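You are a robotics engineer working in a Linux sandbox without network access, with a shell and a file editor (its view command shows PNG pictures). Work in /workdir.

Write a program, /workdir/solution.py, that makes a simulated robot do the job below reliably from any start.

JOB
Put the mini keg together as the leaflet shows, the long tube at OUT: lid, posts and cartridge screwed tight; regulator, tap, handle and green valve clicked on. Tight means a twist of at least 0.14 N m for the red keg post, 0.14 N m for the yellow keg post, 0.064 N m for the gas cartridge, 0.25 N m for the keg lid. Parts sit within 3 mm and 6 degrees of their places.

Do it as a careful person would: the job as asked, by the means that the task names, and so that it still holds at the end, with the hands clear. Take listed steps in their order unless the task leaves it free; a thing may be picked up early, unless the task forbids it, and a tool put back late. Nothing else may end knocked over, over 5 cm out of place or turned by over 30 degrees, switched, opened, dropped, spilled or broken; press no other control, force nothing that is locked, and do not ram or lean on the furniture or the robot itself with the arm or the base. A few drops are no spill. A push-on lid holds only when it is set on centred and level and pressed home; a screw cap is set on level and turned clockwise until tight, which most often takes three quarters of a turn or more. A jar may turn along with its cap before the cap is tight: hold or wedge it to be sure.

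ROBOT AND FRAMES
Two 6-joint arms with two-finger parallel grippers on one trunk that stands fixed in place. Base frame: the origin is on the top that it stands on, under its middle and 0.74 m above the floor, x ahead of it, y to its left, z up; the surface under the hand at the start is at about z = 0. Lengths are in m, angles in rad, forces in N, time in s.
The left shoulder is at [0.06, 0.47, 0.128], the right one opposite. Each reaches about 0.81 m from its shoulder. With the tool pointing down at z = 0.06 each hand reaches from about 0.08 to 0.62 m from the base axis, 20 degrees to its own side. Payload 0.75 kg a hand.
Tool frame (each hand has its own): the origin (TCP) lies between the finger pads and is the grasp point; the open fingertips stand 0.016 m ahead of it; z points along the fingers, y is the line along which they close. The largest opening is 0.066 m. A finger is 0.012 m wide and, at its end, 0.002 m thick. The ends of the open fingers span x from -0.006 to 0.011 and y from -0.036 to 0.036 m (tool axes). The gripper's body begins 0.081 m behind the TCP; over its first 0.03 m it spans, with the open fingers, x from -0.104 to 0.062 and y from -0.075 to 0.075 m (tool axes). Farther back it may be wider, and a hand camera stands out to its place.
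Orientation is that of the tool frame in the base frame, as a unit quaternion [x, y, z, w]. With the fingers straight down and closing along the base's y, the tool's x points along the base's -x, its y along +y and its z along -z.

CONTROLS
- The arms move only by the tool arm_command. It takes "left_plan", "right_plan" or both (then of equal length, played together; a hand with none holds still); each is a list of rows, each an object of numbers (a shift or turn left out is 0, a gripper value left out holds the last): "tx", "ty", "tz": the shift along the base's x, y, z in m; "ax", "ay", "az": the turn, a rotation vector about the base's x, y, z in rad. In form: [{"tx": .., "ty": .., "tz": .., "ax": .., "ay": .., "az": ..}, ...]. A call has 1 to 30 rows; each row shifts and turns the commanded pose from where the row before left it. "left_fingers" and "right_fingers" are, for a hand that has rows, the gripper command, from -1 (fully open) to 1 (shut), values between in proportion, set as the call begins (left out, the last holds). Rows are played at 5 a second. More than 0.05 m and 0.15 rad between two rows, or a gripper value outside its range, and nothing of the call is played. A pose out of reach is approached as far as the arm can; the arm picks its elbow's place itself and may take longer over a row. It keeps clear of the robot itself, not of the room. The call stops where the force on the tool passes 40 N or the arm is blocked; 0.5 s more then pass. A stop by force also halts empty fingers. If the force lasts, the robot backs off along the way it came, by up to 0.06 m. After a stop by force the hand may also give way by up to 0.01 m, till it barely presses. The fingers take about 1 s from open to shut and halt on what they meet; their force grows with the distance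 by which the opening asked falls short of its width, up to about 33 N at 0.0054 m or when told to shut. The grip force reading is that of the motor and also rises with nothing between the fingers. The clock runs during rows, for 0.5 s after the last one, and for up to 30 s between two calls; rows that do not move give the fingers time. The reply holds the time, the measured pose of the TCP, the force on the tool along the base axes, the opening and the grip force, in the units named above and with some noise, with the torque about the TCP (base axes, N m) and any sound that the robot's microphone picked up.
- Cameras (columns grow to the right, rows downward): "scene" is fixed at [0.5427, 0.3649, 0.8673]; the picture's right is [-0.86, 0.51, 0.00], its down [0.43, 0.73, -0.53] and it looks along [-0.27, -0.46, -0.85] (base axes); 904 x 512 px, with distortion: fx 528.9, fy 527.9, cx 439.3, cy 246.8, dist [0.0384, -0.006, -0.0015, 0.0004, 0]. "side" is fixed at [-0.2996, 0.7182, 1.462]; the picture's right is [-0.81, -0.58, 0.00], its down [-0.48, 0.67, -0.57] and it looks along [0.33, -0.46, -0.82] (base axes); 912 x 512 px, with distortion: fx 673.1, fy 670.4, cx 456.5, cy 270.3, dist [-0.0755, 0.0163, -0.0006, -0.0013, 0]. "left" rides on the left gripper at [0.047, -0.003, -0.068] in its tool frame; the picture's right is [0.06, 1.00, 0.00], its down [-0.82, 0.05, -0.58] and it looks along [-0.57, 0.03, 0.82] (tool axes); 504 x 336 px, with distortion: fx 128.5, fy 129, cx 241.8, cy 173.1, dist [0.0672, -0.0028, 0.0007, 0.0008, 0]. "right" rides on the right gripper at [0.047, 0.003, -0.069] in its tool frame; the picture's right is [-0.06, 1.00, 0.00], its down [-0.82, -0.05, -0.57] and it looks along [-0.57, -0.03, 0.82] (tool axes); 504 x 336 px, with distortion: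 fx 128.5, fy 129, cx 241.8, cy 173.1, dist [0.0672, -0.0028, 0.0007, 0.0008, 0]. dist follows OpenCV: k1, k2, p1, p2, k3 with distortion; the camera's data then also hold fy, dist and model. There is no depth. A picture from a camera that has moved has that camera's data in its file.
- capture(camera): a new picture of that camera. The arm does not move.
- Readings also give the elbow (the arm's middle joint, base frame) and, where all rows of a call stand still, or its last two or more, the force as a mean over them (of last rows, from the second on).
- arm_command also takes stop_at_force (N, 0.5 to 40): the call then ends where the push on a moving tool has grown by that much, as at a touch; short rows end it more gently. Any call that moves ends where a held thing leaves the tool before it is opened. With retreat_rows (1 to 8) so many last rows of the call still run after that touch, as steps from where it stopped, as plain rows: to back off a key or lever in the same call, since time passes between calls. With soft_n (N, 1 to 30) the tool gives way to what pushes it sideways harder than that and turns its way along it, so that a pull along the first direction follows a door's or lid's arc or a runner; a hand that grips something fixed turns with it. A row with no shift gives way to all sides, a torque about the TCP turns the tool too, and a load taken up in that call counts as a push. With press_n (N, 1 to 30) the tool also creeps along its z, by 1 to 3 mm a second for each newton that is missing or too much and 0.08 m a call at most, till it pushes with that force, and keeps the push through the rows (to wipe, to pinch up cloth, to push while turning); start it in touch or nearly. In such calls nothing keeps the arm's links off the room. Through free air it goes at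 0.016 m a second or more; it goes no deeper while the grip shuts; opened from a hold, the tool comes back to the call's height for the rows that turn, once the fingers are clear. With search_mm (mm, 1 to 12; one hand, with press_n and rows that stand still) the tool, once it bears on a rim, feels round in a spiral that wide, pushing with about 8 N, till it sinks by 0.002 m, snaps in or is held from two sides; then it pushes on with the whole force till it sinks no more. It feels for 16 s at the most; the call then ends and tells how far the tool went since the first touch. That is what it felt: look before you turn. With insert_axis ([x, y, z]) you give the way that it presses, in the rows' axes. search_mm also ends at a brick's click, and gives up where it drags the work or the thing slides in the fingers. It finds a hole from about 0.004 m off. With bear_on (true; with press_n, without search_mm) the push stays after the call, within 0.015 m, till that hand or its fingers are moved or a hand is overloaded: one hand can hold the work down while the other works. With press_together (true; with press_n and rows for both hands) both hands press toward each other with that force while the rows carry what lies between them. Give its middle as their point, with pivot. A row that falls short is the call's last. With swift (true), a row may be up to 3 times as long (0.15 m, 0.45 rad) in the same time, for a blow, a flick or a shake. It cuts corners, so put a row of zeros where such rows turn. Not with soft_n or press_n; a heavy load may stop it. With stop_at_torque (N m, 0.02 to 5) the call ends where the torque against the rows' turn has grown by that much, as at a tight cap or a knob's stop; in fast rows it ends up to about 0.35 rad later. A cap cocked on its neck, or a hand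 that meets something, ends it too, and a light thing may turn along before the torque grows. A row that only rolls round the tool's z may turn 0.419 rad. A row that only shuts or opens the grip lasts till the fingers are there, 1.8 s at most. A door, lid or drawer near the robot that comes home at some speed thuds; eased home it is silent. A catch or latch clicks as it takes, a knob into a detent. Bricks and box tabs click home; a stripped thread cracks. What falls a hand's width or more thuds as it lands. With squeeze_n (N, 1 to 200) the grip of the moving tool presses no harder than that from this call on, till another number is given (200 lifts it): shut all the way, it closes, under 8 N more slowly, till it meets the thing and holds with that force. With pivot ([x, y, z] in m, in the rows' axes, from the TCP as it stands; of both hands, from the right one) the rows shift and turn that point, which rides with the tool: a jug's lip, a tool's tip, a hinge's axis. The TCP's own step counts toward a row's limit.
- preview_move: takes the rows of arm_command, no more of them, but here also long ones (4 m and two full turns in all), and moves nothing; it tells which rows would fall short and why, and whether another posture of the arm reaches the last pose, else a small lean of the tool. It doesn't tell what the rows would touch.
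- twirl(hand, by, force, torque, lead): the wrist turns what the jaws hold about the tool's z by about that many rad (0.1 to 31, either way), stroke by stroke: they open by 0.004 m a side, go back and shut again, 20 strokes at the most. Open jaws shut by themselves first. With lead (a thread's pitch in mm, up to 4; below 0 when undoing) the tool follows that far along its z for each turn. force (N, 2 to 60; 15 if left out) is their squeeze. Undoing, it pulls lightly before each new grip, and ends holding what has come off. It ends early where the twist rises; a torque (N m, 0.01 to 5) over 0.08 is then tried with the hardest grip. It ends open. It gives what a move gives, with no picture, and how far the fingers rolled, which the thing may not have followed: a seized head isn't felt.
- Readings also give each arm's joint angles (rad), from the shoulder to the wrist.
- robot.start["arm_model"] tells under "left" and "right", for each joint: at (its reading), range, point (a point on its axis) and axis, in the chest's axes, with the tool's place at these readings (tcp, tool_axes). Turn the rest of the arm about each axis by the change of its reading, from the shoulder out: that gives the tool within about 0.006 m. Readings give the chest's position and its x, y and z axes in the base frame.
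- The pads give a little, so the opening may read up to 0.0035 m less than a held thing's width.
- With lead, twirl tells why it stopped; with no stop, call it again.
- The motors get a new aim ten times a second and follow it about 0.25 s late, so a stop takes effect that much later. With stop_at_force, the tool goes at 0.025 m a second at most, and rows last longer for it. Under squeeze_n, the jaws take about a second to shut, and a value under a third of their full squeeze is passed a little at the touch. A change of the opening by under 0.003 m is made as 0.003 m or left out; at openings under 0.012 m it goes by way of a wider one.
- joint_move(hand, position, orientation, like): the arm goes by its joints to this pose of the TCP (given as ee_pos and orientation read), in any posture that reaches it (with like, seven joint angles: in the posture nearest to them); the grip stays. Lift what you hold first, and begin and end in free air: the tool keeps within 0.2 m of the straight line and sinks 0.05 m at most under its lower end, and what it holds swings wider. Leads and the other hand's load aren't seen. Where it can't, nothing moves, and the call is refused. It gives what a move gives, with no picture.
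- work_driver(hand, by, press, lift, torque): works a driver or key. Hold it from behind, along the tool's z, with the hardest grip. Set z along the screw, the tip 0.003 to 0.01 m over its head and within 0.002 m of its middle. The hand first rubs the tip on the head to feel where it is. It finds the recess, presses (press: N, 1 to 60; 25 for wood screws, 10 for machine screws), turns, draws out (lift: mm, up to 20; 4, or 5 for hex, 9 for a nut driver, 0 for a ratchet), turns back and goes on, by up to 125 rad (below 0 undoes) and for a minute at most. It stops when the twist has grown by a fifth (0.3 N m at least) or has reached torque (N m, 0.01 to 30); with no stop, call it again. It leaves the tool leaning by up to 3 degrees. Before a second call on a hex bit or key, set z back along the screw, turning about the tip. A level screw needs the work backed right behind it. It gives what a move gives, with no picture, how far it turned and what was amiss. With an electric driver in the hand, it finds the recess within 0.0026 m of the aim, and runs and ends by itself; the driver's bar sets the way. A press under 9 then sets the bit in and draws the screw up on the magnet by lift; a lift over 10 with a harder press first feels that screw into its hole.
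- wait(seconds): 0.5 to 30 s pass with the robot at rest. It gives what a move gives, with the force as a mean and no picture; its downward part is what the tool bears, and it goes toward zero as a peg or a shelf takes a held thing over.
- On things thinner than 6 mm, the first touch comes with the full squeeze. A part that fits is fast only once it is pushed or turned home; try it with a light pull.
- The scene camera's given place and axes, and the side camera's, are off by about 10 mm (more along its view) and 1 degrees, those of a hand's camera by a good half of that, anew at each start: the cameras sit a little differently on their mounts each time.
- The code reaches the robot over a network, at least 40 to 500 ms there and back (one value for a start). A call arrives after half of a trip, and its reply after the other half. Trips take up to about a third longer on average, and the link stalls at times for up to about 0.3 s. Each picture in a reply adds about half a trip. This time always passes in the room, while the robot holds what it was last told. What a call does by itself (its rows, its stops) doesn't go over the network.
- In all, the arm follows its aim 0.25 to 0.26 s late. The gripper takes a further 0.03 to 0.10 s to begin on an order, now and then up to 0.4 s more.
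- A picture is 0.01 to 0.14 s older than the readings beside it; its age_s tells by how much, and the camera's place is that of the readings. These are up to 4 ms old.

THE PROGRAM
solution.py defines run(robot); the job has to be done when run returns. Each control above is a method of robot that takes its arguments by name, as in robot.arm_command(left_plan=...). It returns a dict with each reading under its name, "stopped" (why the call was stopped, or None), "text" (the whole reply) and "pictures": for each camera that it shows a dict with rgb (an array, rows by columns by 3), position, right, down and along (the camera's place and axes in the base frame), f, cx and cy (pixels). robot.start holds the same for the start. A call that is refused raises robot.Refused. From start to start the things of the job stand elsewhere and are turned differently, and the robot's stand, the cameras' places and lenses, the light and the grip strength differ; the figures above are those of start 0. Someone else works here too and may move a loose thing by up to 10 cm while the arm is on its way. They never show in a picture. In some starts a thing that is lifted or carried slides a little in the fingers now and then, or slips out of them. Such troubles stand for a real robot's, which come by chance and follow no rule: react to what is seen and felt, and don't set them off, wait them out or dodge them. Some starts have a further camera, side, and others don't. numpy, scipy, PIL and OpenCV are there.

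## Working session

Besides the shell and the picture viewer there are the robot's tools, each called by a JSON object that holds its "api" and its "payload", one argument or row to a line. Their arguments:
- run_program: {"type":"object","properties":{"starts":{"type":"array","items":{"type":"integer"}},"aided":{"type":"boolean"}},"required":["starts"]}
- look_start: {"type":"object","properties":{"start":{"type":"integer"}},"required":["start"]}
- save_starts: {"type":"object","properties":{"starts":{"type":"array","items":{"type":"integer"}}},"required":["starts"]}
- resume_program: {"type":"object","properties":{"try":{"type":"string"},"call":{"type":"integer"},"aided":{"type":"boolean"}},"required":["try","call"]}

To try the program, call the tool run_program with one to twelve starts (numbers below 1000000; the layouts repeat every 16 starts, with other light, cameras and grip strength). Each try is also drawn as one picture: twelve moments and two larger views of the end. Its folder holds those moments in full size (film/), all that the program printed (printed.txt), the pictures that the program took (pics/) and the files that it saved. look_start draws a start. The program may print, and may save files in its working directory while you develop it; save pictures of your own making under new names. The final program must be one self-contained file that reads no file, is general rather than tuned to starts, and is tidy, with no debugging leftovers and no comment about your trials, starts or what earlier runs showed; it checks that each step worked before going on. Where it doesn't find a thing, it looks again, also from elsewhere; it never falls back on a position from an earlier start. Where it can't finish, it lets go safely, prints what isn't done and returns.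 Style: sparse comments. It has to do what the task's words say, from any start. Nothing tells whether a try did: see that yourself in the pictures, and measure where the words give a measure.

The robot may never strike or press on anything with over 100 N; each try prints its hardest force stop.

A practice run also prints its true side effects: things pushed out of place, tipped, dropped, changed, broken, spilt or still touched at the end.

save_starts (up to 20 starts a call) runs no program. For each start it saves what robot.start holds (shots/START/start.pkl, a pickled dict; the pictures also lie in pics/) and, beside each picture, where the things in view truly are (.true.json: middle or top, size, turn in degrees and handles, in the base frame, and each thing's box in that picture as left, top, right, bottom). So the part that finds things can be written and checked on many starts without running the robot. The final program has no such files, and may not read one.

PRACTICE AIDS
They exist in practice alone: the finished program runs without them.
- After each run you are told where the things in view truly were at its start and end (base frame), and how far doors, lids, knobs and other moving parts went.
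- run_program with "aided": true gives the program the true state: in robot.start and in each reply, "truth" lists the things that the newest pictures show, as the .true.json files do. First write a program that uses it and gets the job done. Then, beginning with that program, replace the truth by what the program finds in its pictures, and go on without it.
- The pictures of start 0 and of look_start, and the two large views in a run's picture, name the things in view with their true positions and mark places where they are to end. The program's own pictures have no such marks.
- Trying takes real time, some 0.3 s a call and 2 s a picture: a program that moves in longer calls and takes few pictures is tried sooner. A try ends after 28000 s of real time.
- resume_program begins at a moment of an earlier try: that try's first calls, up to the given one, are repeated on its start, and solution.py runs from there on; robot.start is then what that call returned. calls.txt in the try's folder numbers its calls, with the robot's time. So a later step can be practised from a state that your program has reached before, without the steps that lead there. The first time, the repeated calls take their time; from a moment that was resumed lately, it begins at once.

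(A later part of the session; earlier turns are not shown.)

```bash
cd /workdir; cat src/60_survey.py src/65_scene.py src/80_handle.py
```

```text
# ---------------------------------------------------------------- getting to know the scene

def home_angles(arm):
    return np.array([arm.facing * 0.25, -0.45, 1.75, 0., 1.55, 0.])


def park(arm):
    if effort(arm.q, home_angles(arm)) > 0.3:
        arm.travel(home_angles(arm), rest=0)


def learn_mount(arm):
    for attempt in range(4):
        picture = arm.look()
        picture.free[:] = 1
        mount, score = find_mount(picture, arm.told_mount, arm.opening)
        if score > 0.7:
            arm.seen_mount = mount
            return
        arm.travel(home_angles(arm) + [0.3 * attempt * arm.facing, 0.2, -0.1, 0, 0, 0], rest=2)
    raise Trouble(f'the {arm.side} camera does not show its fingers')


def first_sight(arm, guesses):
    tried = [arm.q + 9]
    for x, y in guesses * 2:
        q, _ = viewpoints(arm, np.array([x, y, DECK * MM]), (0.19, 0.22), range(-60, 31, 15))
        if len(q):
            stale = ramp(effort(q[:, None], np.array(tried)).min(1), 1, 0)
            tried.append(q[np.argmin(effort(q, arm.q) + 4 * np.abs(q[:, 4] - 1.3) + 5 * stale)])
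            arm.travel(tried[-1], rest=2)
            picture = arm.look()
            fit = spot_keg(picture)
            if fit.score > 0.38 and fit.count > 150:
                return picture, fit
    raise Trouble('the keg was not found')


def learn_arm(world, arm, sights, keg, count=10):
    """Looks at the keg from postures that lie far apart and fits the arm's errors to that."""
    arms = world.arms[:world.arms.index(arm) + 1]
    own = [sights[-1][0].q]
    calibrate(arms, sights, keg)
    for k in range(count):
        q, _ = viewpoints(arm, keg.middle, (0.14, 0.17, 0.21), range(-75, 46, 15))
        novelty = effort(q[:, None], np.array(own)).min(1)
        arm.travel(q[np.argmax(np.minimum(novelty, 0.8 + 0.5 * k) - 0.25 * effort(q, arm.q))], rest=2)
        picture = arm.look()
        own.append(picture.q)
        fits = [fit_keg(picture, keg.pose, r) for r in ((8, 6, 4, 3, 2, 1.5), (4, 3, 2, 1.5))]
        fit = polished(picture, max(fits + [spot_keg(picture)] if k < 4 else fits, key=lambda fit: fit.score))
        if fit.score > 0.3:
            sights.append((picture, fit))
            calibrate(arms, sights, keg)
    for k, (picture, _) in enumerate(sights):
        picture.arm.place_camera(picture)
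        sights[k] = picture, fit_keg(picture, keg.pose, (3, 2, 1.5))
    return calibrate(arms, sights, keg)


def flat_pose(T):
    return frame(turn(Z, np.arctan2(T[1, 0], T[0, 0])), T[:3, 3] * [1, 1, 0])


def get_ready(world):
    unknown = obstacle('unseen', box((0, -700, 0), (700, 700, 140)), box((480, -700, 0), (700, 700, 300)))
    world.things.append(unknown)
    for arm in world.arms:
        learn_mount(arm)
    park(world.arms[1])
    sights, keg = [], None
    for arm in world.arms:
        guesses = [keg.middle[:2]] * 2 if keg else [(0.3, -0.1), (0.3, -0.3), (0.3, 0.05)]
        sights.append(first_sight(arm, guesses))
        if keg is None:
            keg = Thing(KEG, flat_pose(sights[0][1].pose))
            world.things.append(keg)
        miss = learn_arm(world, arm, sights, keg)
        note(arm.side, 'calib', np.median(miss), miss.max(), len(miss), min(f.score for _, f in sights))
        park(arm)
    return keg, unknown


def survey(world, keg, arms, low, high, most, enough=2.2, distances=(0.26, 0.3), room=0.03):
    """Pictures of a patch of the table, taken till every spot was seen well from several places."""
    spots = grid(np.arange(low[0], high[0], 0.025), np.arange(low[1], high[1], 0.025), [0.01])
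    spots = spots[np.min([t.distance(spots) for t in world.things if t.kind.name != 'unseen'], axis=0) > 0.01]
    targets = grid(*(np.linspace(a, b, int((b - a) / 0.11) + 3)[1:-1] for a, b in zip(low, high)), [0])
    seen, pictures = np.zeros(len(spots)), []
    for arm in arms:
        park(world.other(arm))
        lens = arm.look()
        q = np.vstack([viewpoints(arm, target, distances, (-20, 0, 20), room, headings=9)[0]
                       for target in targets])
        gains = []
        for lens.pose in arm.tool(q) @ arm.mount():
            way = spots - lens.eye
            behind = KEG_BULK.hit(carry(inverse(keg.pose), lens.eye), unit(way)) < norm(way)
            gains.append((lens.shows(lens.project(spots)) & ~behind) * (0.3 / norm(way)) ** 2
                         * ramp(-unit(way)[:, 2], 0.6, 0.85))
        gains, taken = np.array(gains).reshape(-1, len(spots)), [arm.q + 9]
        own = norm(spots - arm.shoulder) < norm(spots - world.other(arm).shoulder) + 0.1
        for _ in range(most if len(q) else 0):
            want = np.maximum(enough - seen, 0) * (own | (arm is arms[-1]))
            fresh = ramp(effort(q[:, None], np.array(taken)).min(1), 0, 0.8)
            worth = np.minimum(gains, want) @ want * fresh
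            k = np.argmax(worth / (2.5 + effort(q, arm.q)))
            if worth[k] < 6:
                break
            arm.travel(q[k], rest=2)
            pictures.append(arm.look())
            seen += gains[k]
            taken.append(q[k])
        park(arm)
    return pictures


def close_views(world, point, steep=False, count=3):
    """Pictures of a point from nearby, from sides that lie apart."""
    keg, options = blockers_of(thing for thing in world.things if thing.kind is KEG), []
    for arm in world.arms:
        q, eyes = viewpoints(arm, point, (0.14, 0.17), (-45, -30, -15, 0, 15, 30), 0.02)
        free = np.array([not hidden(eye, point + ring(0.012, 5, 0.012), keg).any() for eye in eyes], bool)
        if steep:
            free &= angle_between(eyes - point, UP) < 32 * DEG
        options.append((arm, q[free], eyes[free]))
    arm, q, eyes = max(options, key=lambda o: len(o[1]) * (1.5 if effort(o[0].q, home_angles(o[0])) > 0.3 else 1))
    if steep and len(q) < count:
        return close_views(world, point)
    park(world.other(arm))
    pictures = []
    for _ in range(count if len(q) else 0):
        apart = np.min([angle_between(eyes - point, p.eye - point) for p in pictures] + [np.full(len(q), 0.8)], axis=0)
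        arm.travel(q[np.argmax(apart - 0.1 * effort(q, arm.q) - 3 * norm(eyes - point))], rest=2, opening=WIDE)
        pictures.append(arm.look())
    return pictures
# ---------------------------------------------------------------- keeping track of things

SURE, POSSIBLE, CRISP = 0.4, 0.28, 0.45
KEG_DOUBT = np.array([0.004, 0.004, 0.002, 0.01, 0.01, 0.03])


def note(*words):
    pass


def shown(name, picture, *fits):
    pass


class Scene:
    """Where the keg, the parts and everything around them are."""

    def __init__(self, world):
        self.world, self.seated, self.doubted, self.done = world, [], [], {}
        self.keg, unknown = get_ready(world)
        pictures = survey(world, self.keg, world.arms, WORK_LOW, WORK_HIGH, 10)
        world.things.append(Thing(LEAFLET, find_leaflet(pictures, self.keg).pose))
        world.things += find_other_kit(pictures)
        world.things.remove(unknown)
        ground = Ground(pictures, WORK_LOW, WORK_HIGH, keg=self.keg)
        for kind in BLOCKS:
            world.things += find_block(kind, ground, world.things)
        world.things += find_parts(PARTS, ground, world.things, 0.2)
        for part in sorted(self.loose(), key=lambda part: part.middle[1]):
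            part = self.look_near(part.kind, part.middle, part)
            if part and part.score < SURE:
                world.things.remove(part)
        for kind in self.missing():
            self.search(kind, ground)

    def missing(self):
        kinds = list(PARTS)
        for part in self.loose() + self.seated:
            kinds.remove(part.kind)
        return kinds

    def loose(self, kind=None):
        return [thing for thing in self.world.things if isinstance(thing.kind, Part)
                and thing not in self.seated and kind in (None, thing.kind)]

    def near(self, point, without=(), reach=0.15):
        return [t for t in self.world.things if t not in without and t.distance(point) < reach]

    def keg_edges(self, picture, T, without=None):
        things = [(KEG, T)] + [(part.kind, T @ part.seat) for part in self.seated if part is not without]
        blockers = [(kind.bodies, pose) for kind, pose in things] + picture.loads
        found = [edge_points(picture, kind.bodies, pose, blockers[:k] + blockers[k + 1:], 2.5 if k else 4)
                 for k, (kind, pose) in enumerate(things)]
        return np.vstack([P for P, _ in found]), np.vstack([t for _, t in found])

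    def sight_keg(self, pictures, point=KEG.middle, reach=0.02):
        """The keg's pose as the pictures show it, best near a point of the keg."""
        T = self.keg.pose
        fits = [Fit(pictures, self.keg_edges, T, point, KEG_DOUBT, reaches)
                for reaches in ((3, 2, 1.5), (8, 5, 3, 2, 1.5))]
        fit = max(fits, key=lambda fit: fit.score)
        if fit.score < 0.45:
            moves = frame(p=grid(span(reach, 0.002), span(reach, 0.002), [0]))
            T = likeliest(pictures, functools.partial(rim_of_keg, spacing=6), T, moves)[0]
            for start in likeliest(pictures, self.keg_edges, T, T @ spin(span(45, 1) * DEG) @ inverse(T), 1):
                moved = Fit(pictures, self.keg_edges, start, point, KEG_DOUBT, (3, 2, 1.5))
                fit = moved if moved.score > fit.score + 0.03 else fit
        note('keg', fit.score, fit.count, difference(self.keg.pose, fit.pose, fit.about) * 1e3)
        if fit.score < 0.22 or fit.count < 30:
            raise Trouble('the keg is not where it was')
        self.keg.pose = flat_pose(fit.pose)
        for part in self.seated:
            part.pose = self.keg.pose @ part.seat
        return fit.pose

    def register(self, pictures, point):
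        """The keg's pose in the last picture, and the pictures that show it, made to agree on it."""
        kegs = {}
        for picture in pictures:
            try:
                kegs[picture] = self.sight_keg([picture], point)
            except Trouble:
                if picture is pictures[-1]:
                    raise
        for picture, keg in kegs.items():
            picture.pose = kegs[pictures[-1]] @ inverse(keg) @ picture.pose
        return kegs[pictures[-1]], list(kegs)

    def find_keg(self, arm):
        """Looks down on the whole keg, which may have been moved."""
        park(self.world.other(arm))
        q, _ = viewpoints(arm, self.keg.middle, (0.18, 0.22), range(-45, 16, 15), 0.025)
        if len(q):
            arm.travel(q[np.argmin(effort(q, arm.q) + 2 * np.abs(q[:, 4] - 1.3))], rest=2)
        self.sight_keg([arm.look()], reach=0.11)

    def spot(self, kind, pictures, place, reach):
        """The best guesses at a part round a place: on the table, and on the keg if the place is up there."""
        known = self.world.things
        low, high = np.maximum(place[:2] - reach, WORK_LOW - 0.05), np.minimum(place[:2] + reach, WORK_HIGH + 0.05)
        found = find_parts([kind], Ground(pictures, low, high, keg=self.keg), known, POSSIBLE)
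        if place[2] > DECK * MM:
            middle = self.keg.middle[:2]
            for level, reach in ((DECK * MM, 0.085), (LID_TOP * MM, 0.03)):
                found += find_parts([kind], Ground(pictures, middle - reach, middle + reach, level), known, POSSIBLE)
        return [self.either_way(guess, pictures) for guess in found]

    def either_way(self, part, pictures):
        """A found part refitted; a slender one that lies may as well point the other way."""
        parts = [part]
        if part.kind in SLENDER and abs(part.pose[2, 2]) < 0.5:
            parts.append(Thing(part.kind, nudged(part.pose, np.r_[0, 0, 0, UP * np.pi], part.middle)))
        for part in parts:
            part.score, part.edges = refit(part, pictures, blockers_of(self.near(part.middle)))
        return max(parts, key=lambda part: part.edges)

    def look_near(self, kind, place, old=None):
        """Looks closely for a part at or near a place; what it finds replaces old."""
        for _ in range(3):
            pictures = close_views(self.world, place, place[2] > DECK * MM)
            if old:
                self.world.things.remove(old)
            if not pictures:
                return None
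            found = self.spot(kind, pictures, place, 0.04)
            if old and old.taken_from is None:
                found.append(self.either_way(Thing(kind, old.pose), pictures))
            if all(guess.score < SURE for guess in found):
                found += self.spot(kind, pictures, place, 0.14)
            guess = max(found, key=lambda guess: guess.score, default=None)
            if not guess or guess.score < POSSIBLE:
                note('look', kind.name, place * 1e3, 'NOTHING')
                return None
            note('look', kind.name, place * 1e3, guess.score, guess.edges, guess.middle * 1e3, guess.pose[2, 2], guess)
            shown('look', pictures[-1], (kind, guess.pose))
            self.world.things.append(guess)
            if norm((guess.middle - place)[:2]) < 0.035:
                break
            old, place = guess, guess.middle
        return guess

    def find_again(self, part):
        """Looks for a part where it was last. A poor find, or a spot that keeps failing, is dropped."""
        found = self.look_near(part.kind, part.middle, part)
        if found:
            self.doubted += [found.middle] * int(part.taken_from is None and norm(found.middle - part.middle) < 0.004)
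            if self.trust(found) < SURE:
                self.world.things.remove(found)

    def trust(self, part):
        return part.score - 0.06 * sum(norm(place - part.middle) < 0.008 for place in self.doubted)

    def search(self, kind, ground=None):
        """Looks for a part all over the table, anew unless its pictures are given, and on the keg."""
        note('SEARCH', kind.name)
        things, places, seen = self.world.things, [], []
        if not ground:
            pictures = survey(self.world, self.keg, self.world.arms, WORK_LOW, WORK_HIGH, 10)
            ground, places = Ground(pictures, WORK_LOW, WORK_HIGH, keg=self.keg), [self.keg.middle + 0.01 * UP]
        for place in [guess.middle for guess in find_parts([kind] * 4, ground, things, 0.2)] + places:
            part = self.look_near(kind, place)
            if part and self.trust(part) > SURE:
                return part
            if part:
                things.remove(part)
                seen.append(part)
        if seen:
            things.append(max(seen, key=self.trust))
            return things[-1]
# ---------------------------------------------------------------- handling parts

HELD_DOUBT = np.array([1.1 * MM, 0.3 * MM, 1.1 * MM, 0.015, 0.02, 0.05])
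SLID_DOUBT = np.array([4 * MM, 0.3 * MM, 4 * MM, 0.015, 0.15, 0.05])
# Small and shiny parts are easily mistaken, so a slide of theirs has to fit that much better.
SLIDE_PROOF = {POPPET: 1.7, SHORT_TUBE: 1.35, LONG_TUBE: 1.4, VALVE: 1.3, GASKET: 1.3}


class Hands(Scene):
    """Takes parts up and sets them down."""

    def sight_load(self, pictures):
        """Checks how the part lies in the fingers of the hand that took the last picture."""
        arm, tool, both = pictures[-1].arm, pictures[-1].tool, len(pictures) > 1
        kind, plan = arm.load.kind, arm.plan
        T, about = tool @ plan.grip, carry(plan.grip, plan.point)
        edges = edges_of(kind, blockers_of(self.near(T[:3, 3], [arm.load], 0.03)))
        axes = T[:3, :3] @ plan.axes
        doubt = np.sqrt(HELD_DOUBT * SLID_DOUBT) if both else HELD_DOUBT
        fit = Fit(pictures, edges, T, plan.point, doubt, (2.5, 2, 1.5), axes, (0.1 * MM, 0.001))
        x, z, tilt = grid(span(9, 1.5) * MM, span(9, 1.5) * MM, span(24, 3) * DEG).T
        moves = tool @ shift(x, 0, z) @ frame(turn(Y, tilt), about) @ frame(p=-about) @ inverse(tool)
        slid = max((Fit(pictures, edges, T, plan.point, SLID_DOUBT, (2, 1.5, 1.5), axes, start=start)
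                    for start in (tool @ arm.grip, *likeliest(pictures, edges, T, moves))), key=lambda fit: fit.score)
        note('load', len(pictures), fit.score, difference(plan.grip, inverse(tool) @ fit.pose, about) * 1e3,
             'slid', slid.score, difference(plan.grip, inverse(tool) @ slid.pose, about) * 1e3, arm.opening * 1e3)
        if slid.score > max(fit.score, 0.1) * SLIDE_PROOF.get(kind, 1.1) * (1 if both else 1.1):
            fit = slid
            note('SLID')
        arm.grip, plan.seen = inverse(tool) @ fit.pose, fit.score
        return fit

    def recheck(self, part, pictures):
        before = part.pose  # dev
        score, edges = refit(part, pictures, blockers_of(self.near(part.middle, [part], 0.05)))
        if part not in self.seated:
            sunk = grounded(self.world, part)[0][2, 3] - part.pose[2, 3]
            part.pose = shift(z=max(sunk - 3.5 * MM, 0)) @ part.pose
        note('fit', score, edges, difference(before, part.pose, part.middle) * 1e3)
        shown('pick', pictures[-1], (part.kind, part.pose))
        if score < POSSIBLE and edges < CRISP:
            raise Trouble(f'the {part.kind.name} is not where it was')

    def close_in(self, part, plan):
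        """Brings the open fingers round a part, looking at it on the way."""
        arm, pictures = plan.arm, []
        blockers = blockers_of(self.near(part.middle, [part], 0.05))

        def look():
            pictures.append(arm.look())
            self.recheck(part, pictures)
            return part.pose @ plan.tool

        goal = part.pose @ plan.tool
        aside = arm.solve(goal @ frame(p=ring(0.04, 8, -0.05)[2:7]))
        aside = aside[arm.reaches(aside, 0.02)]
        eyes = (arm.tool(aside) @ arm.mount())[:, :3, 3]
        free = [not hidden(eye, part.middle + ring(0.008, 4), blockers).any() for eye in eyes]
        aside = aside[free][arm.room(aside[free]) > 0.012] if any(free) else []
        if len(aside):
            arm.travel(aside[effort(aside, arm.q).argmin()], 2, plan.opening)
            goal = look()
        arm.travel(arm.solve(arm.within_reach(goal @ shift(z=-BACK_OFF))), 2, plan.opening)
        arm.slide(look() @ shift(z=-0.01))
        goal = look()
        arm.settle(goal @ shift(z=-0.01), TIP, 0.7 * MM, 2 * MM, 2)
        arm.slide(goal)
        arm.settle(goal, TIP, 0.7 * MM, 1 * MM, 2)

    def grip(self, part, plan, squeeze):
        arm = plan.arm
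        arm.set_fingers(0, squeeze)
        note('shut', arm.opening * 1e3, plan.width * 1e3, arm.read('grasp_force'))
        if not -5.5 * MM < arm.opening - plan.width < 2.5 * MM:
            raise Trouble(f'the fingers missed the {part.kind.name}')
        grip = inverse(arm.pose) @ part.pose
        plan.grip = shift(y=-carry(grip, plan.point)[1]) @ grip
        plan.held, part.taken_from = arm.opening, part.pose
        arm.load, arm.grip, arm.plan = part, plan.grip, plan

    def pick(self, part, plan):
        arm = plan.arm
        park(self.world.other(arm))
        pose, rise = grounded(self.world, part)
        plan.opening = min(plan.width + play_at(arm, part, pose[None] @ plan.tool, np.array([plan.width]), rise)[1], WIDE)
        self.world.tried.append(pose @ plan.tool)
        self.close_in(part, plan)
        self.grip(part, plan, part.kind.squeeze)
        arm.slide(arm.within_reach(shift(z=rise + 0.01) @ arm.pose))
        picture = arm.look()  # dev
        shown('held', picture, (part.kind, self.sight_load([picture]).pose))  # dev: self.sight_load([arm.look()])

    def let_go(self, arm):
        part = arm.load
        part.pose = arm.pose @ arm.grip
        arm.load = None
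        arm.set_fingers(arm.plan.width + (PLAY if part.kind in TUBES else RELEASE))
        arm.withdraw(BACK_OFF)

    def put_down(self, arm, pose):
        arm.travel(arm.solve(arm.within_reach(shift(z=0.025) @ pose @ inverse(arm.grip))), 2)
        self.sight_load([arm.look()])
        low = carry(pose, arm.load.kind.skin)[:, 2].min()
        arm.slide(arm.within_reach(shift(z=-low) @ pose @ inverse(arm.grip)), step=0.005)
        self.let_go(arm)

    def set_aside(self, arm):
        part, plan = arm.load, arm.plan
        poses = np.array(table_poses(self.world, part, part.taken_from))
        costs = access_cost(arm, poses @ inverse(arm.grip), np.full(len(poses), plan.width), PLAY,
                            [UP * 0.025], [part])
        self.put_down(arm, poses[costs.argmin()] if np.isfinite(costs.min()) else part.taken_from)

    def free_hand(self, arm, rise=0.02):
        """After a mishap: notes whether the hand has lost its part, and backs it away from things."""
        arm.relax()
        part = arm.load
        if part and arm.opening < 2.5 * MM:
            part.pose, arm.load = arm.pose @ arm.grip, None
            over_keg = norm((part.middle - self.keg.middle)[:2]) < 0.09 and part.middle[2] > DECK * MM / 2
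            part.pose = shift(z=over_keg * DECK * MM + 0.01 - part.middle[2]) @ part.pose
        if arm.load:
            arm.slide(arm.within_reach(shift(z=rise) @ arm.pose))
        elif arm.room(arm.q) < 0.02:
            arm.set_fingers(min(arm.opening + PLAY, WIDE))
            arm.withdraw(BACK_OFF)

    def choose(self, part, places, yaw_cost):
        """The best grasp that also serves at the seat; the part is moved first where that helps."""
        arms, kind = self.world.arms, part.kind
        for moves_left in (2, 1, 0):
            picks = {arm: pick_costs(arm, part) for arm in arms}
            plan = cheapest(best_transfer(arm, kind, picks[arm], places[arm], yaw_cost) for arm in arms)
            note('====', kind.name, plan.arm.side, 'cost', plan.cost, 'lean', plan.lean / DEG, 'depth', plan.depth * 1e3,
                 'at', plan.point * 1e3, 'yaw', plan.yaw / DEG)
            if plan.cost < 7 or not moves_left:
                break
            cost, first, pose = way_round(self.world, part, picks, places, yaw_cost)
            if not cost + 2 < plan.cost:
                break
            note('relay', cost, first.cost, first.arm.side, first.lean / DEG, pose[:3, 3] * 1e3)
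            self.pick(part, first)
            self.put_down(first.arm, pose)
        if not np.isfinite(plan.cost):
            raise Trouble(f'no way to take the {kind.name}')
        return plan
```

```bash
cd /workdir; cat src/70_plan.py src/30_kinds.py; cat dev/wrap.py
```

```text
# ---------------------------------------------------------------- choosing grasps

HEADINGS = np.arange(24) * 15 * DEG
LEANS = np.arange(-23, 25) * 7.5 * DEG
DEPTHS = np.array([13.5, 11., 8.]) * MM
PAD = np.array([(TIP[0] / MM + x, 0.2 + 0.097 * (16 - z), z) for z in np.arange(16, -30, -1.6)
                for x in np.linspace(min(-6, 0.36 * z - 10.3), max(6, 8.2 - 0.2 * z), 9)]) * MM
BACK_OFF, PLAY, RELEASE = 0.028, 0.014, 0.008


class Grasps:
    """All ways to hold a kind of part, by grip, heading, lean and depth.

    The last grip takes the part by its two ends, which only serves to move it on the table."""

    def __init__(self, kind):
        grips = np.array(kind.grips + [Grip(kind.height / 2 / MM, kind.height / MM, cost=1)])
        index = grid(*(np.arange(len(a)) for a in (grips, HEADINGS, LEANS, DEPTHS)))
        self.shape = tuple(index.max(0) + 1)
        height, self.width, aside, deeper = grips[index[:, 0], :4].T * MM
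        heading, self.lean, depth = HEADINGS[index[:, 1]], LEANS[index[:, 2]], DEPTHS[index[:, 3]]
        self.cost = grips[index[:, 0], 4] + 0.5 * ramp(depth, DEPTHS[-1], DEPTHS[0])
        self.depth = depth - deeper  # dev
        self.by_ends = index[:, 0] == len(kind.grips)
        self.point = np.stack([aside * np.sin(heading), -aside * np.cos(heading), height], 1)
        self.axes = turn(X, self.by_ends * np.pi / 2) @ turn(Z, heading)
        self.tool = (frame(self.axes, self.point) @ tool_frame(np.zeros(3), 0., self.lean)
                     @ shift(-TIP[0], 0, deeper - depth))
        self.fits = ~self.by_ends | (np.abs(np.sin(heading)) < 0.01) & kind.round & (0.02 < kind.height < 0.056)
        part = Thing(kind, np.eye(4))
        for width in np.unique(self.width[self.fits]):
            own = self.fits & (self.width == width)
            tools = self.tool[own]
            gaps = part.distance(carry(tools, both_fingers(PAD, width))).reshape(len(tools), 2, -1).min(2)
            clear = (part.distance(carry(tools, BODY_BALLS[:, :3])) > BODY_BALLS[:, 3]).all(1)
            self.fits[own] = ((gaps > -0.3 * MM) & (gaps < 1.2 * MM)).all(1) & clear


@functools.lru_cache(None)
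def grasps_of(kind):
    return Grasps(kind)


def posture_cost(arm, q):
    """Grows near the ends of the joints' ranges, with the arm stretched or folded and the forearm rolled."""
    q = q - arm.facing * np.eye(6)[0]
    return (3 * ramp(np.minimum(q - JOINT_LOW, JOINT_HIGH - q).min(-1), 0.25, 0) ** 2
            + 2 * ramp(q[..., 2], 1.1, 0.45) ** 2 + 3 * ramp(q[..., 2], 2.45, 2.7) ** 2 + 0.3 * np.abs(q[..., 3]))


def access_cost(arm, tools, widths, play, ways, ignore):
    """How awkward it is to work at these frames, with the fingers from widths to play wider.

    The hand also has to shift by each of the ways."""
    q = arm.solve(np.array([tools] + [frame(p=way) @ tools for way in ways]))
    cost = np.where(arm.reaches(q).all(0), posture_cost(arm, q).max(0), np.inf)
    ignore = [*ignore, arm.world.other(arm)]
    tips = np.flatnonzero(norm(hand_balls(0)[:, :3] - TIP) < 0.02)
    for width in np.unique(widths):
        own = np.flatnonzero(np.isfinite(cost) & (widths == width))
        if len(own):
            centres, radii = arm.balls(q[:, own], min(width + play, WIDE))
            ends = np.concatenate([centres[:, :, tips], arm.balls(q[:1, own], width)[0][:, :, tips]])
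            near = arm.world.room(ends, radii[tips], arm, ignore).min(0)
            far = arm.world.room(np.delete(centres, tips, 2), np.delete(radii, tips), arm, ignore).min(0)
            cost[own] += np.where((near > -MM) & (far > MM),
                                  8 * ramp(near, 2.5 * MM, -MM) ** 2 + 6 * ramp(far, 14 * MM, 0) ** 2, np.inf)
    return cost


def grounded(world, part):
    """The part's pose with the error in its height taken out, and how far it must rise to be free."""
    low = carry(part.pose, part.kind.skin)[:, 2].min()
    for thing in world.things:
        for hole in carry(thing.pose, thing.kind.holes):
            if norm(hole - part.pose[:3, 3]) < 0.008:
                return shift(z=hole[2] - low) @ part.pose, thing.middle[2] - hole[2] + 0.012
    level = min((0, DECK * MM, LID_TOP * MM), key=lambda level: abs(level - low))
    return shift(z=(level - low) * (abs(level - low) < 0.01)) @ part.pose, 0.03 if level else 0.015


def play_at(arm, part, tools, widths, rise):
    """The costs of taking a part at these frames, and the fingers' play: less if it lies hemmed in."""
    ways = [-BACK_OFF * tools[:, :3, 2], UP * rise]
    wide = access_cost(arm, tools, widths, PLAY, ways, [part])
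    if wide.min(initial=np.inf) > 3:
        narrow = access_cost(arm, tools, widths, RELEASE, ways, [part]) + 1.5
        if narrow.min(initial=np.inf) < wide.min(initial=np.inf):
            return narrow, RELEASE
    return wide, PLAY


def pick_costs(arm, part):
    grasps = grasps_of(part.kind)
    pose, rise = grounded(arm.world, part)
    tools = pose @ grasps.tool
    cost = np.full(len(tools), np.inf)
    own = grasps.fits & (tools[:, 2, 2] < -0.15) & (np.abs(tools[:, 2, 1]) < 0.55)
    cost[own] = (play_at(arm, part, tools[own], grasps.width[own], rise)[0]
                 + grasps.cost[own] + 4 * np.abs(tools[own, 2, 1]))
    for failed in arm.world.tried:
        alike = ramp((tools[:, :3, :3] * failed[:3, :3]).sum((1, 2)), 2.3, 3)
        cost += 2 * alike * (norm(tools[:, :3, 3] - failed[:3, 3]) < 0.04)
    return cost.reshape(grasps.shape)


def place_costs(arm, kind, seat, rise, play, ignore):
    """By the hand's heading at the seat.

    Leaning a little to the camera's side shows the seat best; a level hand or a stretched arm
    misses a fine fit."""
    grasps = grasps_of(kind)
    own = ~grasps.by_ends & (np.abs(grasps.lean) < 91 * DEG)
    tools, cost = seat @ grasps.tool[own], np.full(len(own), np.inf)
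    ways = [-BACK_OFF * tools[:, :3, 2], UP * rise]
    foot = carry(inverse(grasps.tool[own] @ arm.mount()), np.zeros(3))
    stretch = ramp(np.nan_to_num(arm.solve(tools)[:, 2]), 1.4, 0.7)
    cost[own] = (access_cost(arm, tools, grasps.width[own], RELEASE, ways, ignore)
                 + 1.5 * (grasps.lean[own] - 0.2) ** 2 + 8 * ramp(-foot[:, 1] / foot[:, 2], 0.7, 1.2) ** 2
                 + 6 * MM / play * stretch ** 2 + 4 * ramp(np.abs(grasps.lean[own]), 70 * DEG, 90 * DEG))
    return cost.reshape(grasps.shape)


class Plan:
    """One of a kind's grasps, for an arm; yaw is how the part will be turned at its seat."""

    def __init__(self, arm, kind, index, cost, yaw=0.):
        grasps = grasps_of(kind)
        k = np.ravel_multi_index(index, grasps.shape)
        self.arm, self.cost, self.yaw = arm, cost, yaw
        self.tool, self.point, self.lean = grasps.tool[k], grasps.point[k], grasps.lean[k]
        self.width, self.axes = grasps.width[k], grasps.axes[k]
        self.depth = grasps.depth[k]  # dev
        self.opening = min(self.width + PLAY, WIDE)


def cheapest(plans):
    return min(plans, key=lambda plan: plan.cost)


def best_grasp(arm, kind, costs):
    return Plan(arm, kind, np.unravel_index(costs.argmin(), costs.shape), costs.min())


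def best_transfer(arm, kind, pick, place, yaw_cost):
    steps = np.arange(len(HEADINGS))
    total = pick[:, :, None] + place[:, None] + yaw_cost[steps - steps[:, None]][..., None, None]
    grip, taken, put, lean, depth = np.unravel_index(total.argmin(), total.shape)
    return Plan(arm, kind, (grip, taken, lean, depth), total.min(), HEADINGS[put - taken])


def free_spots(world, part, count=2):
    """For each arm, roomy places on the table that it reaches with ease."""
    xs, ys = np.arange(0.14, 0.5, 0.01), np.arange(-0.5, 0.24, 0.01)
    cells = grid(xs, ys, [0.01]).reshape(len(xs), -1, 3)
    room = np.min([thing.distance(cells) for thing in world.things if thing is not part], axis=0)
    spots = []
    for arm in world.arms:
        ease = np.minimum(room, 0.11) - 0.3 * np.abs(norm((cells - arm.shoulder)[..., :2]) - 0.38)
        spots += [cells[k] * [1, 1, 0] for k in peaks(ease, count, 8) if room[k] > 0.035]
    return spots


def on_table(kind, T):
    """The pose T moved to stand on the table at the origin."""
    return shift(*-carry(T, kind.middle)[:2], -carry(T, kind.skin)[:, 2].min()) @ T


def table_poses(world, part, lying):
    """Free places to stand a part on, and to lay it in the way of one pose."""
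    kind = part.kind
    rests = [np.eye(4)] if lying[2, 2] > 0.95 else [on_table(kind, lying), np.eye(4)][:1 + int(kind.stands)]
    return [frame(p=spot) @ spin(yaw) @ rest for spot in free_spots(world, part) for rest in rests
            for yaw in ([0] if kind.round and rest[2, 2] > 0.95 else HEADINGS[::3])]


def way_round(world, part, picks, places, yaw_cost):
    """Total cost, grasp and new pose for first moving a part to where it is better taken from."""
    start, kind, ways = part.pose, part.kind, [(np.inf, None, None)]
    for part.pose in table_poses(world, part, kind.rests[0] if start[2, 2] < -0.7 else start):
        again = {arm: pick_costs(arm, part) for arm in world.arms}
        first = cheapest(best_grasp(arm, kind, picks[arm] + again[arm]) for arm in again)
        second = cheapest(best_transfer(arm, kind, again[arm], places[arm], yaw_cost) for arm in again)
        ways.append((first.cost + min(second.cost, 40), first, part.pose))
    part.pose = start
    return min(ways, key=lambda way: way[0])


def best_stroke(arm, part, height, width):
    """A grasp for screwing a part in, at the start of the longest arc that the hand can turn."""
    best = Plan(arm, part.kind, (0, 0, 0, 0), np.inf)
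    best.width, best.opening, best.point = width, min(width + PLAY, WIDE), UP * height
    for lean in span(25, 5) * DEG:
        tools = tool_frame(best.point, HEADINGS, lean) @ shift(z=-DEPTHS[1])
        costs = np.tile(access_cost(arm, part.pose @ tools, np.full(len(tools), width), PLAY,
                                    [UP * 0.012, UP * -0.003], [part]), 2)
        for last, count in itertools.product(range(len(tools)), range(3, len(tools))):
            cost = costs[last:last + count].max() + 30 / count + 8 * abs(lean)
            if cost < best.cost:
                best.cost, best.lean, best.arc = cost, lean, HEADINGS[count - 1]
                best.tool = tools[(last + count - 1) % len(tools)]
    return best
# ---------------------------------------------------------------- the things of the job

class Solid:
    """A box, or a cylinder along its z, that the arms keep clear of."""

    def __init__(self, place, half, round=False, bore=-1.):
        self.place, self.half, self.round, self.bore = place, np.array(half), round, bore

    def distance(self, points, T=np.eye(4)):
        P = np.abs(carry(inverse(T @ self.place), points))
        a, b, c = (P[..., k] - self.half[k] for k in range(3))
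        if self.round:
            radius = np.hypot(P[..., 0], P[..., 1])
            a, b = radius - self.half[0], self.bore - radius
        outside = np.sqrt(sum(np.maximum(d, 0) ** 2 for d in (a, b, c)))
        return outside + np.minimum(np.maximum(np.maximum(a, b), c), 0)


def drum(radius, z0, z1, place=np.eye(4)):
    half = np.array([radius, radius, (z1 - z0) / 2]) * MM
    return Solid(place @ shift(z=(z0 + z1) / 2 * MM), half, round=True)


def box(low, high, place=np.eye(4)):
    low, high = np.array(low) * MM, np.array(high) * MM
    return Solid(place @ frame(p=(low + high) / 2), (high - low) / 2)


def rod(start, end, radius, colour, soft=()):
    length = norm(np.subtract(end, start))
    return Lathe([(0, 0), (radius, 0), (radius, length), (0, length)], colour,
                 frame(bend(UP, np.subtract(end, start)), np.array(start) * MM), soft)


def filling(body):
    """Cylinders that fill the outside of a turned body."""
    return [drum(max(a[0], b[0]), a[1], b[1], body.place)
            for a, b in zip(body.v / MM, body.v[1:] / MM) if b[1] > a[1]]


class Kind:
    """The shape of a thing: bodies give its edges, solids its bulk."""

    def __init__(self, name, bodies, solids, middle=(0, 0, 0), rests=(np.eye(4),)):
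        self.name, self.bodies, self.solids, self.rests = name, bodies, solids, rests
        self.middle, self.holes, self.holds = np.array(middle) * MM, np.zeros((0, 3)), ()


# A place to hold a part, in mm: aside shifts the hand along its y, deeper along its z.
Grip = collections.namedtuple('Grip', 'height width aside deeper cost', defaults=(0, 0, 0))


class Part(Kind):
    """A part, upright on z = 0 as it is to sit; lies: (tilt, roll in degrees, likelihood) of its rests."""

    def __init__(self, name, bodies, lies, grips, squeeze=200.):
        self.grips, self.squeeze, self.odds = grips, squeeze, [odds for _, _, odds in lies]
        self.skin = np.vstack([body.corners() for body in bodies])
        self.height, self.foot = self.skin[:, 2].max(), norm(self.skin[self.skin[:, 2] < MM]).max()
        turns = [turn(Y, tilt * DEG) @ turn(Z, roll * DEG) for tilt, roll, _ in lies]
        axis_middle = UP * self.height / 2
        rests = [frame(R, -(R @ axis_middle) * [1, 1, 0] - UP * (self.skin @ R[2]).min()) for R in turns]
        super().__init__(name, bodies, sum(map(filling, bodies), []), axis_middle / MM, rests)
        step = np.sqrt(self.height * np.ptp(self.skin[:, 0])) / 4.5
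        self.coats = [(body.colour, *body.surface(step / (1 + (body.colour == 'steel'))))
                      for body in bodies]
        self.round = all(np.array_equal(body.place, np.eye(4)) for body in bodies)
        self.stands = self.height < 4 * self.foot


class Thing:
    taken_from = None

    def __init__(self, kind, pose):
        self.kind, self.pose = kind, pose

    @property
    def middle(self):
        return carry(self.pose, self.kind.middle)

    def distance(self, points):
        return np.min([s.distance(points, self.pose) for s in self.kind.solids], axis=0)


def obstacle(name, *solids):
    return Thing(Kind(name, [], solids), np.eye(4))


def tube(name, length, shaft_grip):
    """A tube swings when it is held by its flange, unless the fingers reach well down its shaft."""
    profile = [(0, 0), (3.8, 0), (3.8, length - 2), (7, length - 2), (7, length), (3, length), (3, length - 1)]
    bodies = [Lathe(profile[:3], 'mirror', soft=(2,)), Lathe(profile[2:], 'steel', soft=(0, 4))]
    grips = [Grip(shaft_grip, 7.6), Grip(length - 1, 12, deeper=11, cost=length / 60), Grip(length - 1, 14, cost=4)]
    return Part(name, bodies, [(0, 0, 1), (90 - 183 / length, 0, 0.8)], grips)


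def post(name, colour):
    profile = [(0, 13), (8.2, 13), (8.2, 0), (12.9, 0), (12.9, 14.2), (8.7, 14.2), (8.7, 32.8), (3, 32.8),
               (3, 20)]
    return Part(name, [Lathe(profile, colour, soft=(1, 8))], [(90, 0, 1), (0, 0, 1), (180, 0, 0.8)],
                [Grip(9, 25.8), Grip(25, 17.4)])


def coupler(colour):
    return Lathe([(0, 17), (9.4, 17), (9.4, 0), (15, 0), (15, 17.5), (12.5, 17.5), (12.5, 31), (0, 31)],
                 colour, soft=(1,))


def block(name, x, y, z, holes, floor, holds):
    rims = [Lines(ring(r, 8, z) + [along, 0, 0]) for along, r in holes]
    kind = Kind(name, [Block(x, y, z), *rims], [box((-x / 2, -y / 2, 0), (x / 2, y / 2, z))], (0, 0, z))
    kind.holes, kind.holds = np.array([(along, 0, floor) for along, _ in holes]) * MM, holds
    return kind


DECK, PORT_X, PORT_TOP, NECK_TOP, LID_TOP = 114., 58., 124., 126., 132.
LABEL = np.array([47.5, -34., DECK])
PORT = [(7, DECK), (7, PORT_TOP), (4.7, PORT_TOP), (4.7, 90)]
KEG = Kind('keg', [
    Lathe([(0, 0), (87.6, 0), (87.6, 12), (86, 12), (86, 109.6), (82.2, DECK), (18.2, DECK),
           (18.2, NECK_TOP), (16.2, NECK_TOP), (16.2, 60)], soft=(2, 3, 9)),
    *(Lathe(PORT, place=shift(side * PORT_X * MM), soft=(3,)) for side in (-1, 1)),
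    *(rectangle(*LABEL * [side, 1, 1], 12.2, 7) for side in (-1, 1))],
    [drum(88, 0, 14), drum(86, 0, DECK), drum(18, 0, NECK_TOP),
     *(drum(7, 0, PORT_TOP, shift(side * PORT_X * MM)) for side in (-1, 1))], (0, 0, DECK))
KEG_BULK = Lathe([(0, 0), (90, 0), (90, DECK), (0, DECK)])

LEAN = frame(turn(Y, 30 * DEG))
LEAFLET = Kind('leaflet', [Sheet(carry(LEAN, np.array([(0, -210, 310), (0, -210, 0), (0, 210, 0), (0, 210, 310)])))],
               [box((0, -212, 0), (120, 212, 315), LEAN)])

# Another job's battery, leads, jar and leaflet, from between the plugs of its blue lead.
OTHER_KIT = Kind('other kit', [], [
    box((-260, -110, 0), (-194, 8, 39)), box((-240, -132, 0), (-214, 30, 9)), box((-183, -170, 0), (29, 30, 9)),
    box((-260, 45, 0), (300, 300, 140)), box((10, 25, 0), (300, 300, 300))])

GASKET = Part('gasket', [Lathe([(20.2, 0), (27, 0), (27, 6), (20.2, 6), (20.2, 0)], 'orange', soft=(4,))],
              [(0, 0, 1)], [Grip(4.5, 7.6, 23.2), Grip(4.5, 7.6, -23.2)], 15.)
GASKET.solids[0].bore = 20.2 * MM
LID = Part('lid', [Lathe([(19.5, 0), (26.8, 0), (26.8, 14)], 'mirror', soft=(2,)),
                   Lathe([(26.8, 14), (5, 14), (5, 8)], 'steel', soft=(2,))],
           [(0, 0, 1)], [Grip(9, 53.6)])
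VALVE = Part('green valve', [Lathe([(0, 0), (4.6, 0), (4.6, 6), (8.7, 6), (8.7, 20.8), (7.5, 22), (0, 22)],
                                   'green', soft=(4, 5))],
             [(90, 0, 1), (0, 0, 0.8), (180, 0, 0.8)], [Grip(16, 17.4)])
TUBES = SHORT_TUBE, LONG_TUBE = tube('short tube', 36, 25), tube('long tube', 106, 84)
POPPET = Part('poppet', [Lathe([(0, 0), (2.5, 0), (2.5, 7.2), (5, 7.2), (5, 19)], 'mirror', soft=(2, 4)),
                         Lathe([(5, 19), (5, 21.8), (2.6, 23.2), (2.6, 26), (0, 26)], 'steel', soft=(0, 2))],
              [(0, 0, 1), (90, 0, 0.8)], [Grip(17, 10)])
SLENDER = (*TUBES, POPPET)
RED_POST, YELLOW_POST = post('red post', 'red'), post('yellow post', 'yellow')
REGULATOR = Part('regulator', [
    coupler('steel'), Lathe([(9.6, 31), (9.6, 40), (4.8, 40), (4.8, 32), (0, 32)], 'steel', soft=(3,)),
    rod((0, -12, 34), (0, -22, 34), 13.2, 'black')], [(98.5, -7, 1), (98.5, 187, 1), (0, 0, 0.9)],
    [Grip(11, 30), Grip(26, 25), Grip(27, 34.5, -4.75), Grip(27, 34.5, 4.75)])
TAP = Part('tap', [
    coupler('black'), rod((0, 0, 31), (0, 0, 41), 2.8, 'steel', (1,)),
    rod((0, -12, 24), (0, -35.5, 24), 2.7, 'steel', (1, 2)), rod((0, -35.5, 24), (0, -47, 11.5), 2.7, 'steel', (1,))],
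    [(98, 14, 1), (98, 166, 1), (0, 0, 0.9)], [Grip(11, 30), Grip(26, 25)])
HANDLE = Part('handle', [Lathe([(0, 9), (4, 9), (4, 0), (9.6, 0), (9.6, 10), (12, 44), (9, 50), (0, 50)],
                               'brown', soft=(1,))], [(87, 0, 1), (0, 0, 0.9)], [Grip(40, 23.6)])
CARTRIDGE = Part('cartridge', [Lathe([(0, 0), (4, 0), (4, 8), (8.9, 18.3), (8.9, 56), (4.8, 64), (0, 64)],
                                     'gold', soft=(2, 3, 4))], [(90, 0, 1)], [Grip(36, 17.8), Grip(50, 17.8)])
BLOCKS = [block('tube block', 150, 60, 22, [(-54, 4.5), (-18, 4.5), (18, 3.2), (54, 3.2)], 4, TUBES),
          block('cartridge block', 50, 50, 30, [(0, 9.5)], 4, (CARTRIDGE,)),
          block('valve block', 44, 44, 16, [(0, 5)], 10, (VALVE,))]
TUBE_BLOCK, CARTRIDGE_BLOCK, VALVE_BLOCK = BLOCKS
PARTS = [GASKET, LID, VALVE, SHORT_TUBE, LONG_TUBE, POPPET, POPPET, RED_POST, YELLOW_POST, REGULATOR, TAP,
         HANDLE, CARTRIDGE]
"""dev entry: the real run() with logging, truth lines and a state saved after each step"""
import sys; sys.path.insert(0,'/workdir/dev')
import lib
from lib import *
Thing.__str__=lambda p:(lambda t:'err '+str(np.round((p.middle-t['centre'])*1e3).astype(int).tolist())+f' tilt {t["tilt"]:.0f}' if t else '')(truth_of(p.kind,p.middle))
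_complete=Bench.complete; _init=Bench.__init__; _recover=Bench.recover; _sits=Bench.sits
def save(B,k): dump(dict(w=B.world,B=B,n=ROBOT[0].n,k=k),f'state{k}.pkl'); note('SAVED',k,'t',float(B.world.reading['clock']))
def complete(B,step):
    _complete(B,step)
    if step.thread: say_truth(step.kind,carry(B.keg.pose,step.seat[:3,3]))
    save(B,len(B.done))
def init(B,w): _init(B,w); save(B,0)
_load=Bench.sight_load; _mark=Bench.mark_seated; EXTRA=[0]
def case(name,**k):
    os.makedirs('cases',exist_ok=True); dump(dict(truth=getattr(ROBOT[0],'truth',[]),**k),f'cases/{ROBOT[0].n:04}_{name}.pkl')
def sits(B,part,step,pictures):
    case('sits',B=B,part=part,k=STEPS.index(step),pictures=pictures)
    r=_sits(B,part,step,pictures); say_truth(step.kind,carry(B.keg.pose,step.seat[:3,3])); return r
def load(B,pictures):
    case('load',B=B,pictures=pictures); return _load(B,pictures)
def mark(B,part,step):
    if EXTRA[0] and step.kind in (SHORT_TUBE,LONG_TUBE,POPPET):
        note('EXTRA'); B.sits(part,step,close_views(B.world,carry(B.keg.pose@part.seat,UP*part.kind.height)))
    _mark(B,part,step)
Bench.sight_load=load; Bench.mark_seated=mark
Bench.complete=complete; Bench.__init__=init; Bench.sits=sits
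@guarded
def whole(robot):
    os.system('cp -r /workdir/src src'); lib.run(robot)
def rest_of(path,last=13):
    @guarded
    def run(robot):
        S=resumed(robot,glob.glob('/workdir/runs/'+path)[0]); B=S['B']; B.__class__=Bench
        B.done=dict(zip(STEPS,B.seated))
        for t in B.world.things:
            if t.kind.name=='leaflet': t.kind=LEAFLET
        try:
            for _ in range(16):
                left=[s for s in STEPS[:last] if s not in B.done]
                if left: B.complete(left[0])
        except Trouble as e: print('Stopped',e)
        clear_away(B.world,B)
    return run
```

```bash
cd /workdir; cat tmp/t3.py; cat dev/lib.py | head -120; ls runs | tail -12; ls runs/063_start90 | head -40
```

```text
import sys; sys.path.insert(0,'/workdir/dev')
from lib import *
T=tape(glob.glob('runs/'+sys.argv[1]+'*')[0]); off=int(sys.argv[2]); side=sys.argv[5]
for n in range(int(sys.argv[3]),int(sys.argv[4])+1):
    name,k,r=T[n-off]
    rows=k.get(side+'_plan',[]); tot=np.array([[x.get(a,0) for a in('tx','ty','tz','ax','ay','az')] for x in rows]).sum(0) if rows else np.zeros(6)
    print(n,name,len(rows),(tot*1e3).round(0),'pos',np.round(np.array(r.get(side+'_ee_pos',[0]))*1e3,1),'q',np.round(np.delete(r.get(side+'_joint angles',[0]*7),2),3),'F',r.get(side+'_wrist_force'),r.get('stopped') and r['stopped'][:30])
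"""loads the concatenated sources as this module's namespace, plus drawing helpers"""
import os
os.environ.setdefault('OPENBLAS_NUM_THREADS','1')
import glob, pickle, json, time, sys
for _f in sorted(glob.glob(os.environ.get('LIBSRC','/workdir/src')+'/*.py')): exec(compile(open(_f).read(),_f,'exec'))
np.set_printoptions(precision=4, suppress=True, linewidth=170)
def montage(ims,cols,out='/workdir/tmp/a.png'):
    h=max(i.shape[0] for i in ims); w=max(i.shape[1] for i in ims)
    M=np.zeros((h*((len(ims)+cols-1)//cols),w*cols,3),np.uint8)
    for k,i in enumerate(ims): M[k//cols*h:k//cols*h+i.shape[0],k%cols*w:k%cols*w+i.shape[1]]=i
    cv2.imwrite(out,M[...,::-1])
def draw(p,uvs=(),size=400,box=None,text='',gamma=1,pad=8,rgb=None):
    """box: (x0,y0,x1,y1), 'auto' (round the first point set) or None (whole)"""
    rgb=p.rgb if rgb is None else rgb
    if isinstance(box,str):
        if len(uvs[0]): lo,hi=uvs[0].min(0),uvs[0].max(0); r=(hi-lo).max()/2+pad; c=(lo+hi)/2; box=np.r_[c-r,c+r]
        else: box=None
    if box is None: box=(0,0,rgb.shape[1],rgb.shape[0])
    s=size/(box[2]-box[0]); A=np.array([[s,0,-box[0]*s],[0,s,-box[1]*s]],float)
    im=cv2.warpAffine(rgb,A,(size,int((box[3]-box[1])*s+.5)),flags=cv2.INTER_CUBIC)
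    if gamma!=1: im=(255*(im/255.)**gamma).astype(np.uint8)
    for uv,col in zip(uvs,[(0,255,0),(255,0,255),(0,255,255),(0,0,255),(255,255,0)]*9):
        for u in np.reshape(uv,(-1,2)): cv2.circle(im,tuple(np.round(np.clip((u-box[:2])*s,-999,9999)*16).astype(int)),13,col,-1,cv2.LINE_AA,4)
    if text: cv2.putText(im,text,(3,13),0,.45,(0,0,0),3); cv2.putText(im,text,(3,13),0,.45,(255,255,255),1)
    return im
def oldpic(f):
    d=pickle.load(open(f[:-4]+'.pkl','rb')); d['rgb']=cv2.imread(f)[...,::-1].copy(); p=Picture(d); p.state=d['state']; p.truth=d['truth']; return p
class Tape:
    """records every reply for replay"""
    def __init__(s,robot):
        s.robot=robot; s.start=robot.start; s.Refused=robot.Refused; s.n=0; s.f=open('tape.pkl','wb'); pickle.dump(('start',{},robot.start),s.f); s.t0=time.time()
    def __getattr__(s,name):
        if name.startswith('__'): raise AttributeError(name)
        def call(**k):
            s.n+=1
            try: r=getattr(s.robot,name)(**k)
            except s.Refused as e:
                print('REFUSED',name,e); pickle.dump((name,k,{'refused':str(e)}),s.f); raise
            lean=dict(r); lean['pictures']={c:{**p,'rgb':cv2.imencode('.png',p['rgb'])[1]} for c,p in (r.get('pictures') or {}).items()}
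            pickle.dump((name,k,lean),s.f); s.f.flush(); s.last=r
            if r.get('truth'): s.truth=r['truth']
            if r.get('stopped'): print('  [stop]',s.n,name,r['stopped'])
            return r
        return call
def tape(run):
    f=open(f'{run}/tape.pkl','rb'); out=[]
    while True:
        try: out.append(pickle.load(f))
        except Exception: return out
def unpack(r):
    r=dict(r); r['pictures']={c:{**p,'rgb':cv2.imdecode(p['rgb'],1)} for c,p in r['pictures'].items()}; return r
class Replay:
    class Refused(Exception): pass
    def __init__(s,run,n=0): s.T=tape(run); s.start=s.T[0][2]; s.n=n
    def __getattr__(s,name):
        if name.startswith('__'): raise AttributeError(name)
        def call(**k):
            s.n+=1; n,_,r=s.T[s.n]
            assert n==name,(s.n,n,name)
            if 'refused' in r: raise s.Refused(r['refused'])
            if r.get('truth'): s.truth=r['truth']
            return unpack(r)
        return call
class _P(pickle.Pickler):
    def persistent_id(s,o):
        if isinstance(o,(Tape,Replay)): return 'robot'
        if isinstance(o,Kind):
            for k,v in globals().items():
                if v is o: return k
    def reducer_override(s,o):
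        if isinstance(o,Picture):
            d={k:v for k,v in o.__dict__.items() if k not in('cache','rgb','free')}
            return _pic,(cv2.imencode('.png',o.rgb)[1],cv2.imencode('.png',o.free)[1]),d
        return NotImplemented
def _pic(rgb,free):
    p=Picture.__new__(Picture); p.rgb=cv2.imdecode(rgb,1); p.free=cv2.imdecode(free,0); return p
def dump(o,name): _P(open(name,'wb')).dump(o)
def undump(name,robot=None):
    class U(pickle.Unpickler):
        def persistent_load(s,k): return robot if k=='robot' else globals()[k]
    return U(open(name,'rb')).load()
def truths(start):
    out={}
    for f in glob.glob(f'/workdir/shots/{start%16}/pics/*.true.json'):
        for t in json.load(open(f))['things']: out[t['name'],tuple(t['centre'])]=t
    return list(out.values())
def start_no(): return int(os.getcwd().split('start')[-1].split('_')[0])

NAMES={'lid gasket':GASKET,'keg lid':LID,'relief valve':VALVE,'short dip tube':SHORT_TUBE,'long dip tube':LONG_TUBE,'poppet valve':POPPET,'red keg post':RED_POST,'yellow keg post':YELLOW_POST,'gas regulator':REGULATOR,'tap coupler':TAP,'tap handle':HANDLE,'gas cartridge':CARTRIDGE,'tube block':TUBE_BLOCK,'cartridge block':CARTRIDGE_BLOCK,'valve block':VALVE_BLOCK}

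# ---- debugging hooks
SHOWN=[0]; ROBOT=[None]
def note(*words):
    out=[]
    for x in words:
        if isinstance(x,np.ndarray) and x.ndim: out.append('['+' '.join(f'{v:.1f}' for v in x.ravel())+']')
        elif isinstance(x,(float,np.floating,np.ndarray)): out.append(f'{float(x):.2f}')
        else: out.append(str(x))
    open('log.txt','a').write(f'{getattr(ROBOT[0],"n",0):4} '+' '.join(out)+'\n')
def shown(name,picture,*fits):
    os.makedirs('my',exist_ok=True); SHOWN[0]+=1
    uvs=[picture.project(edge_points(picture,k.bodies,T,spacing=4)[0]) for k,T in fits]
    k,T=fits[0]; u=picture.project(carry(T,k.skin if hasattr(k,'skin') else KEG.bodies[0].corners())); lo,hi=u.min(0),u.max(0); r=max((hi-lo).max()/2+14,32); c=(lo+hi)/2; box=np.r_[c-r,c+r]
    n=getattr(ROBOT[0],"n",0)
    im=np.hstack([draw(picture,(),300,box,f'{n} {name}'),draw(picture,uvs,300,box)])
    cv2.imwrite(f'my/{n:04}_{name}.png',im[...,::-1])
def truth_of(kind,near=None):
    tr=[t for t in getattr(ROBOT[0],'truth',[]) if NAMES.get(t['name']) is kind or (kind is KEG and t['name']=='mini keg')]
    if near is not None: tr.sort(key=lambda t:norm(near-t['centre']))
    return tr[0] if tr else None
def say_truth(kind,near=None):
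    t=truth_of(kind,near); k=truth_of(KEG)
    if t and k:
        rel=turn(Z,-k['yaw']*DEG)@(np.array(t['centre'])-[*k['centre'][:2],0])
        note('TRUTH',kind.name,rel*1e3,'yaw',t['yaw'],'tilt',t['tilt'],'keg',np.array(k['centre'])*1e3,k['yaw'],k['tilt'],{a:b for a,b in t.items() if a not in('name','centre','size','yaw','tilt','box','foot_top_z')} or '')
    else: note('TRUTH none',kind.name,t)
Solid.bore=-1.
def guarded(f):
    def run(robot):
        robot=ROBOT[0]=Tape(robot)
062_start82
062_start83
062_start84
062_start85
063_start86
063_start87
063_start88
063_start89
063_start90
063_start91
063_start92
063_start93
calls.txt
cases
film
film.png
log.txt
my
pics
printed.txt
solution.py
src
state0.pkl
state1.pkl
state10.pkl
state11.pkl
state12.pkl
state13.pkl
state2.pkl
state3.pkl
state4.pkl
state5.pkl
state6.pkl
state7.pkl
state8.pkl
state9.pkl
tape.pkl
```

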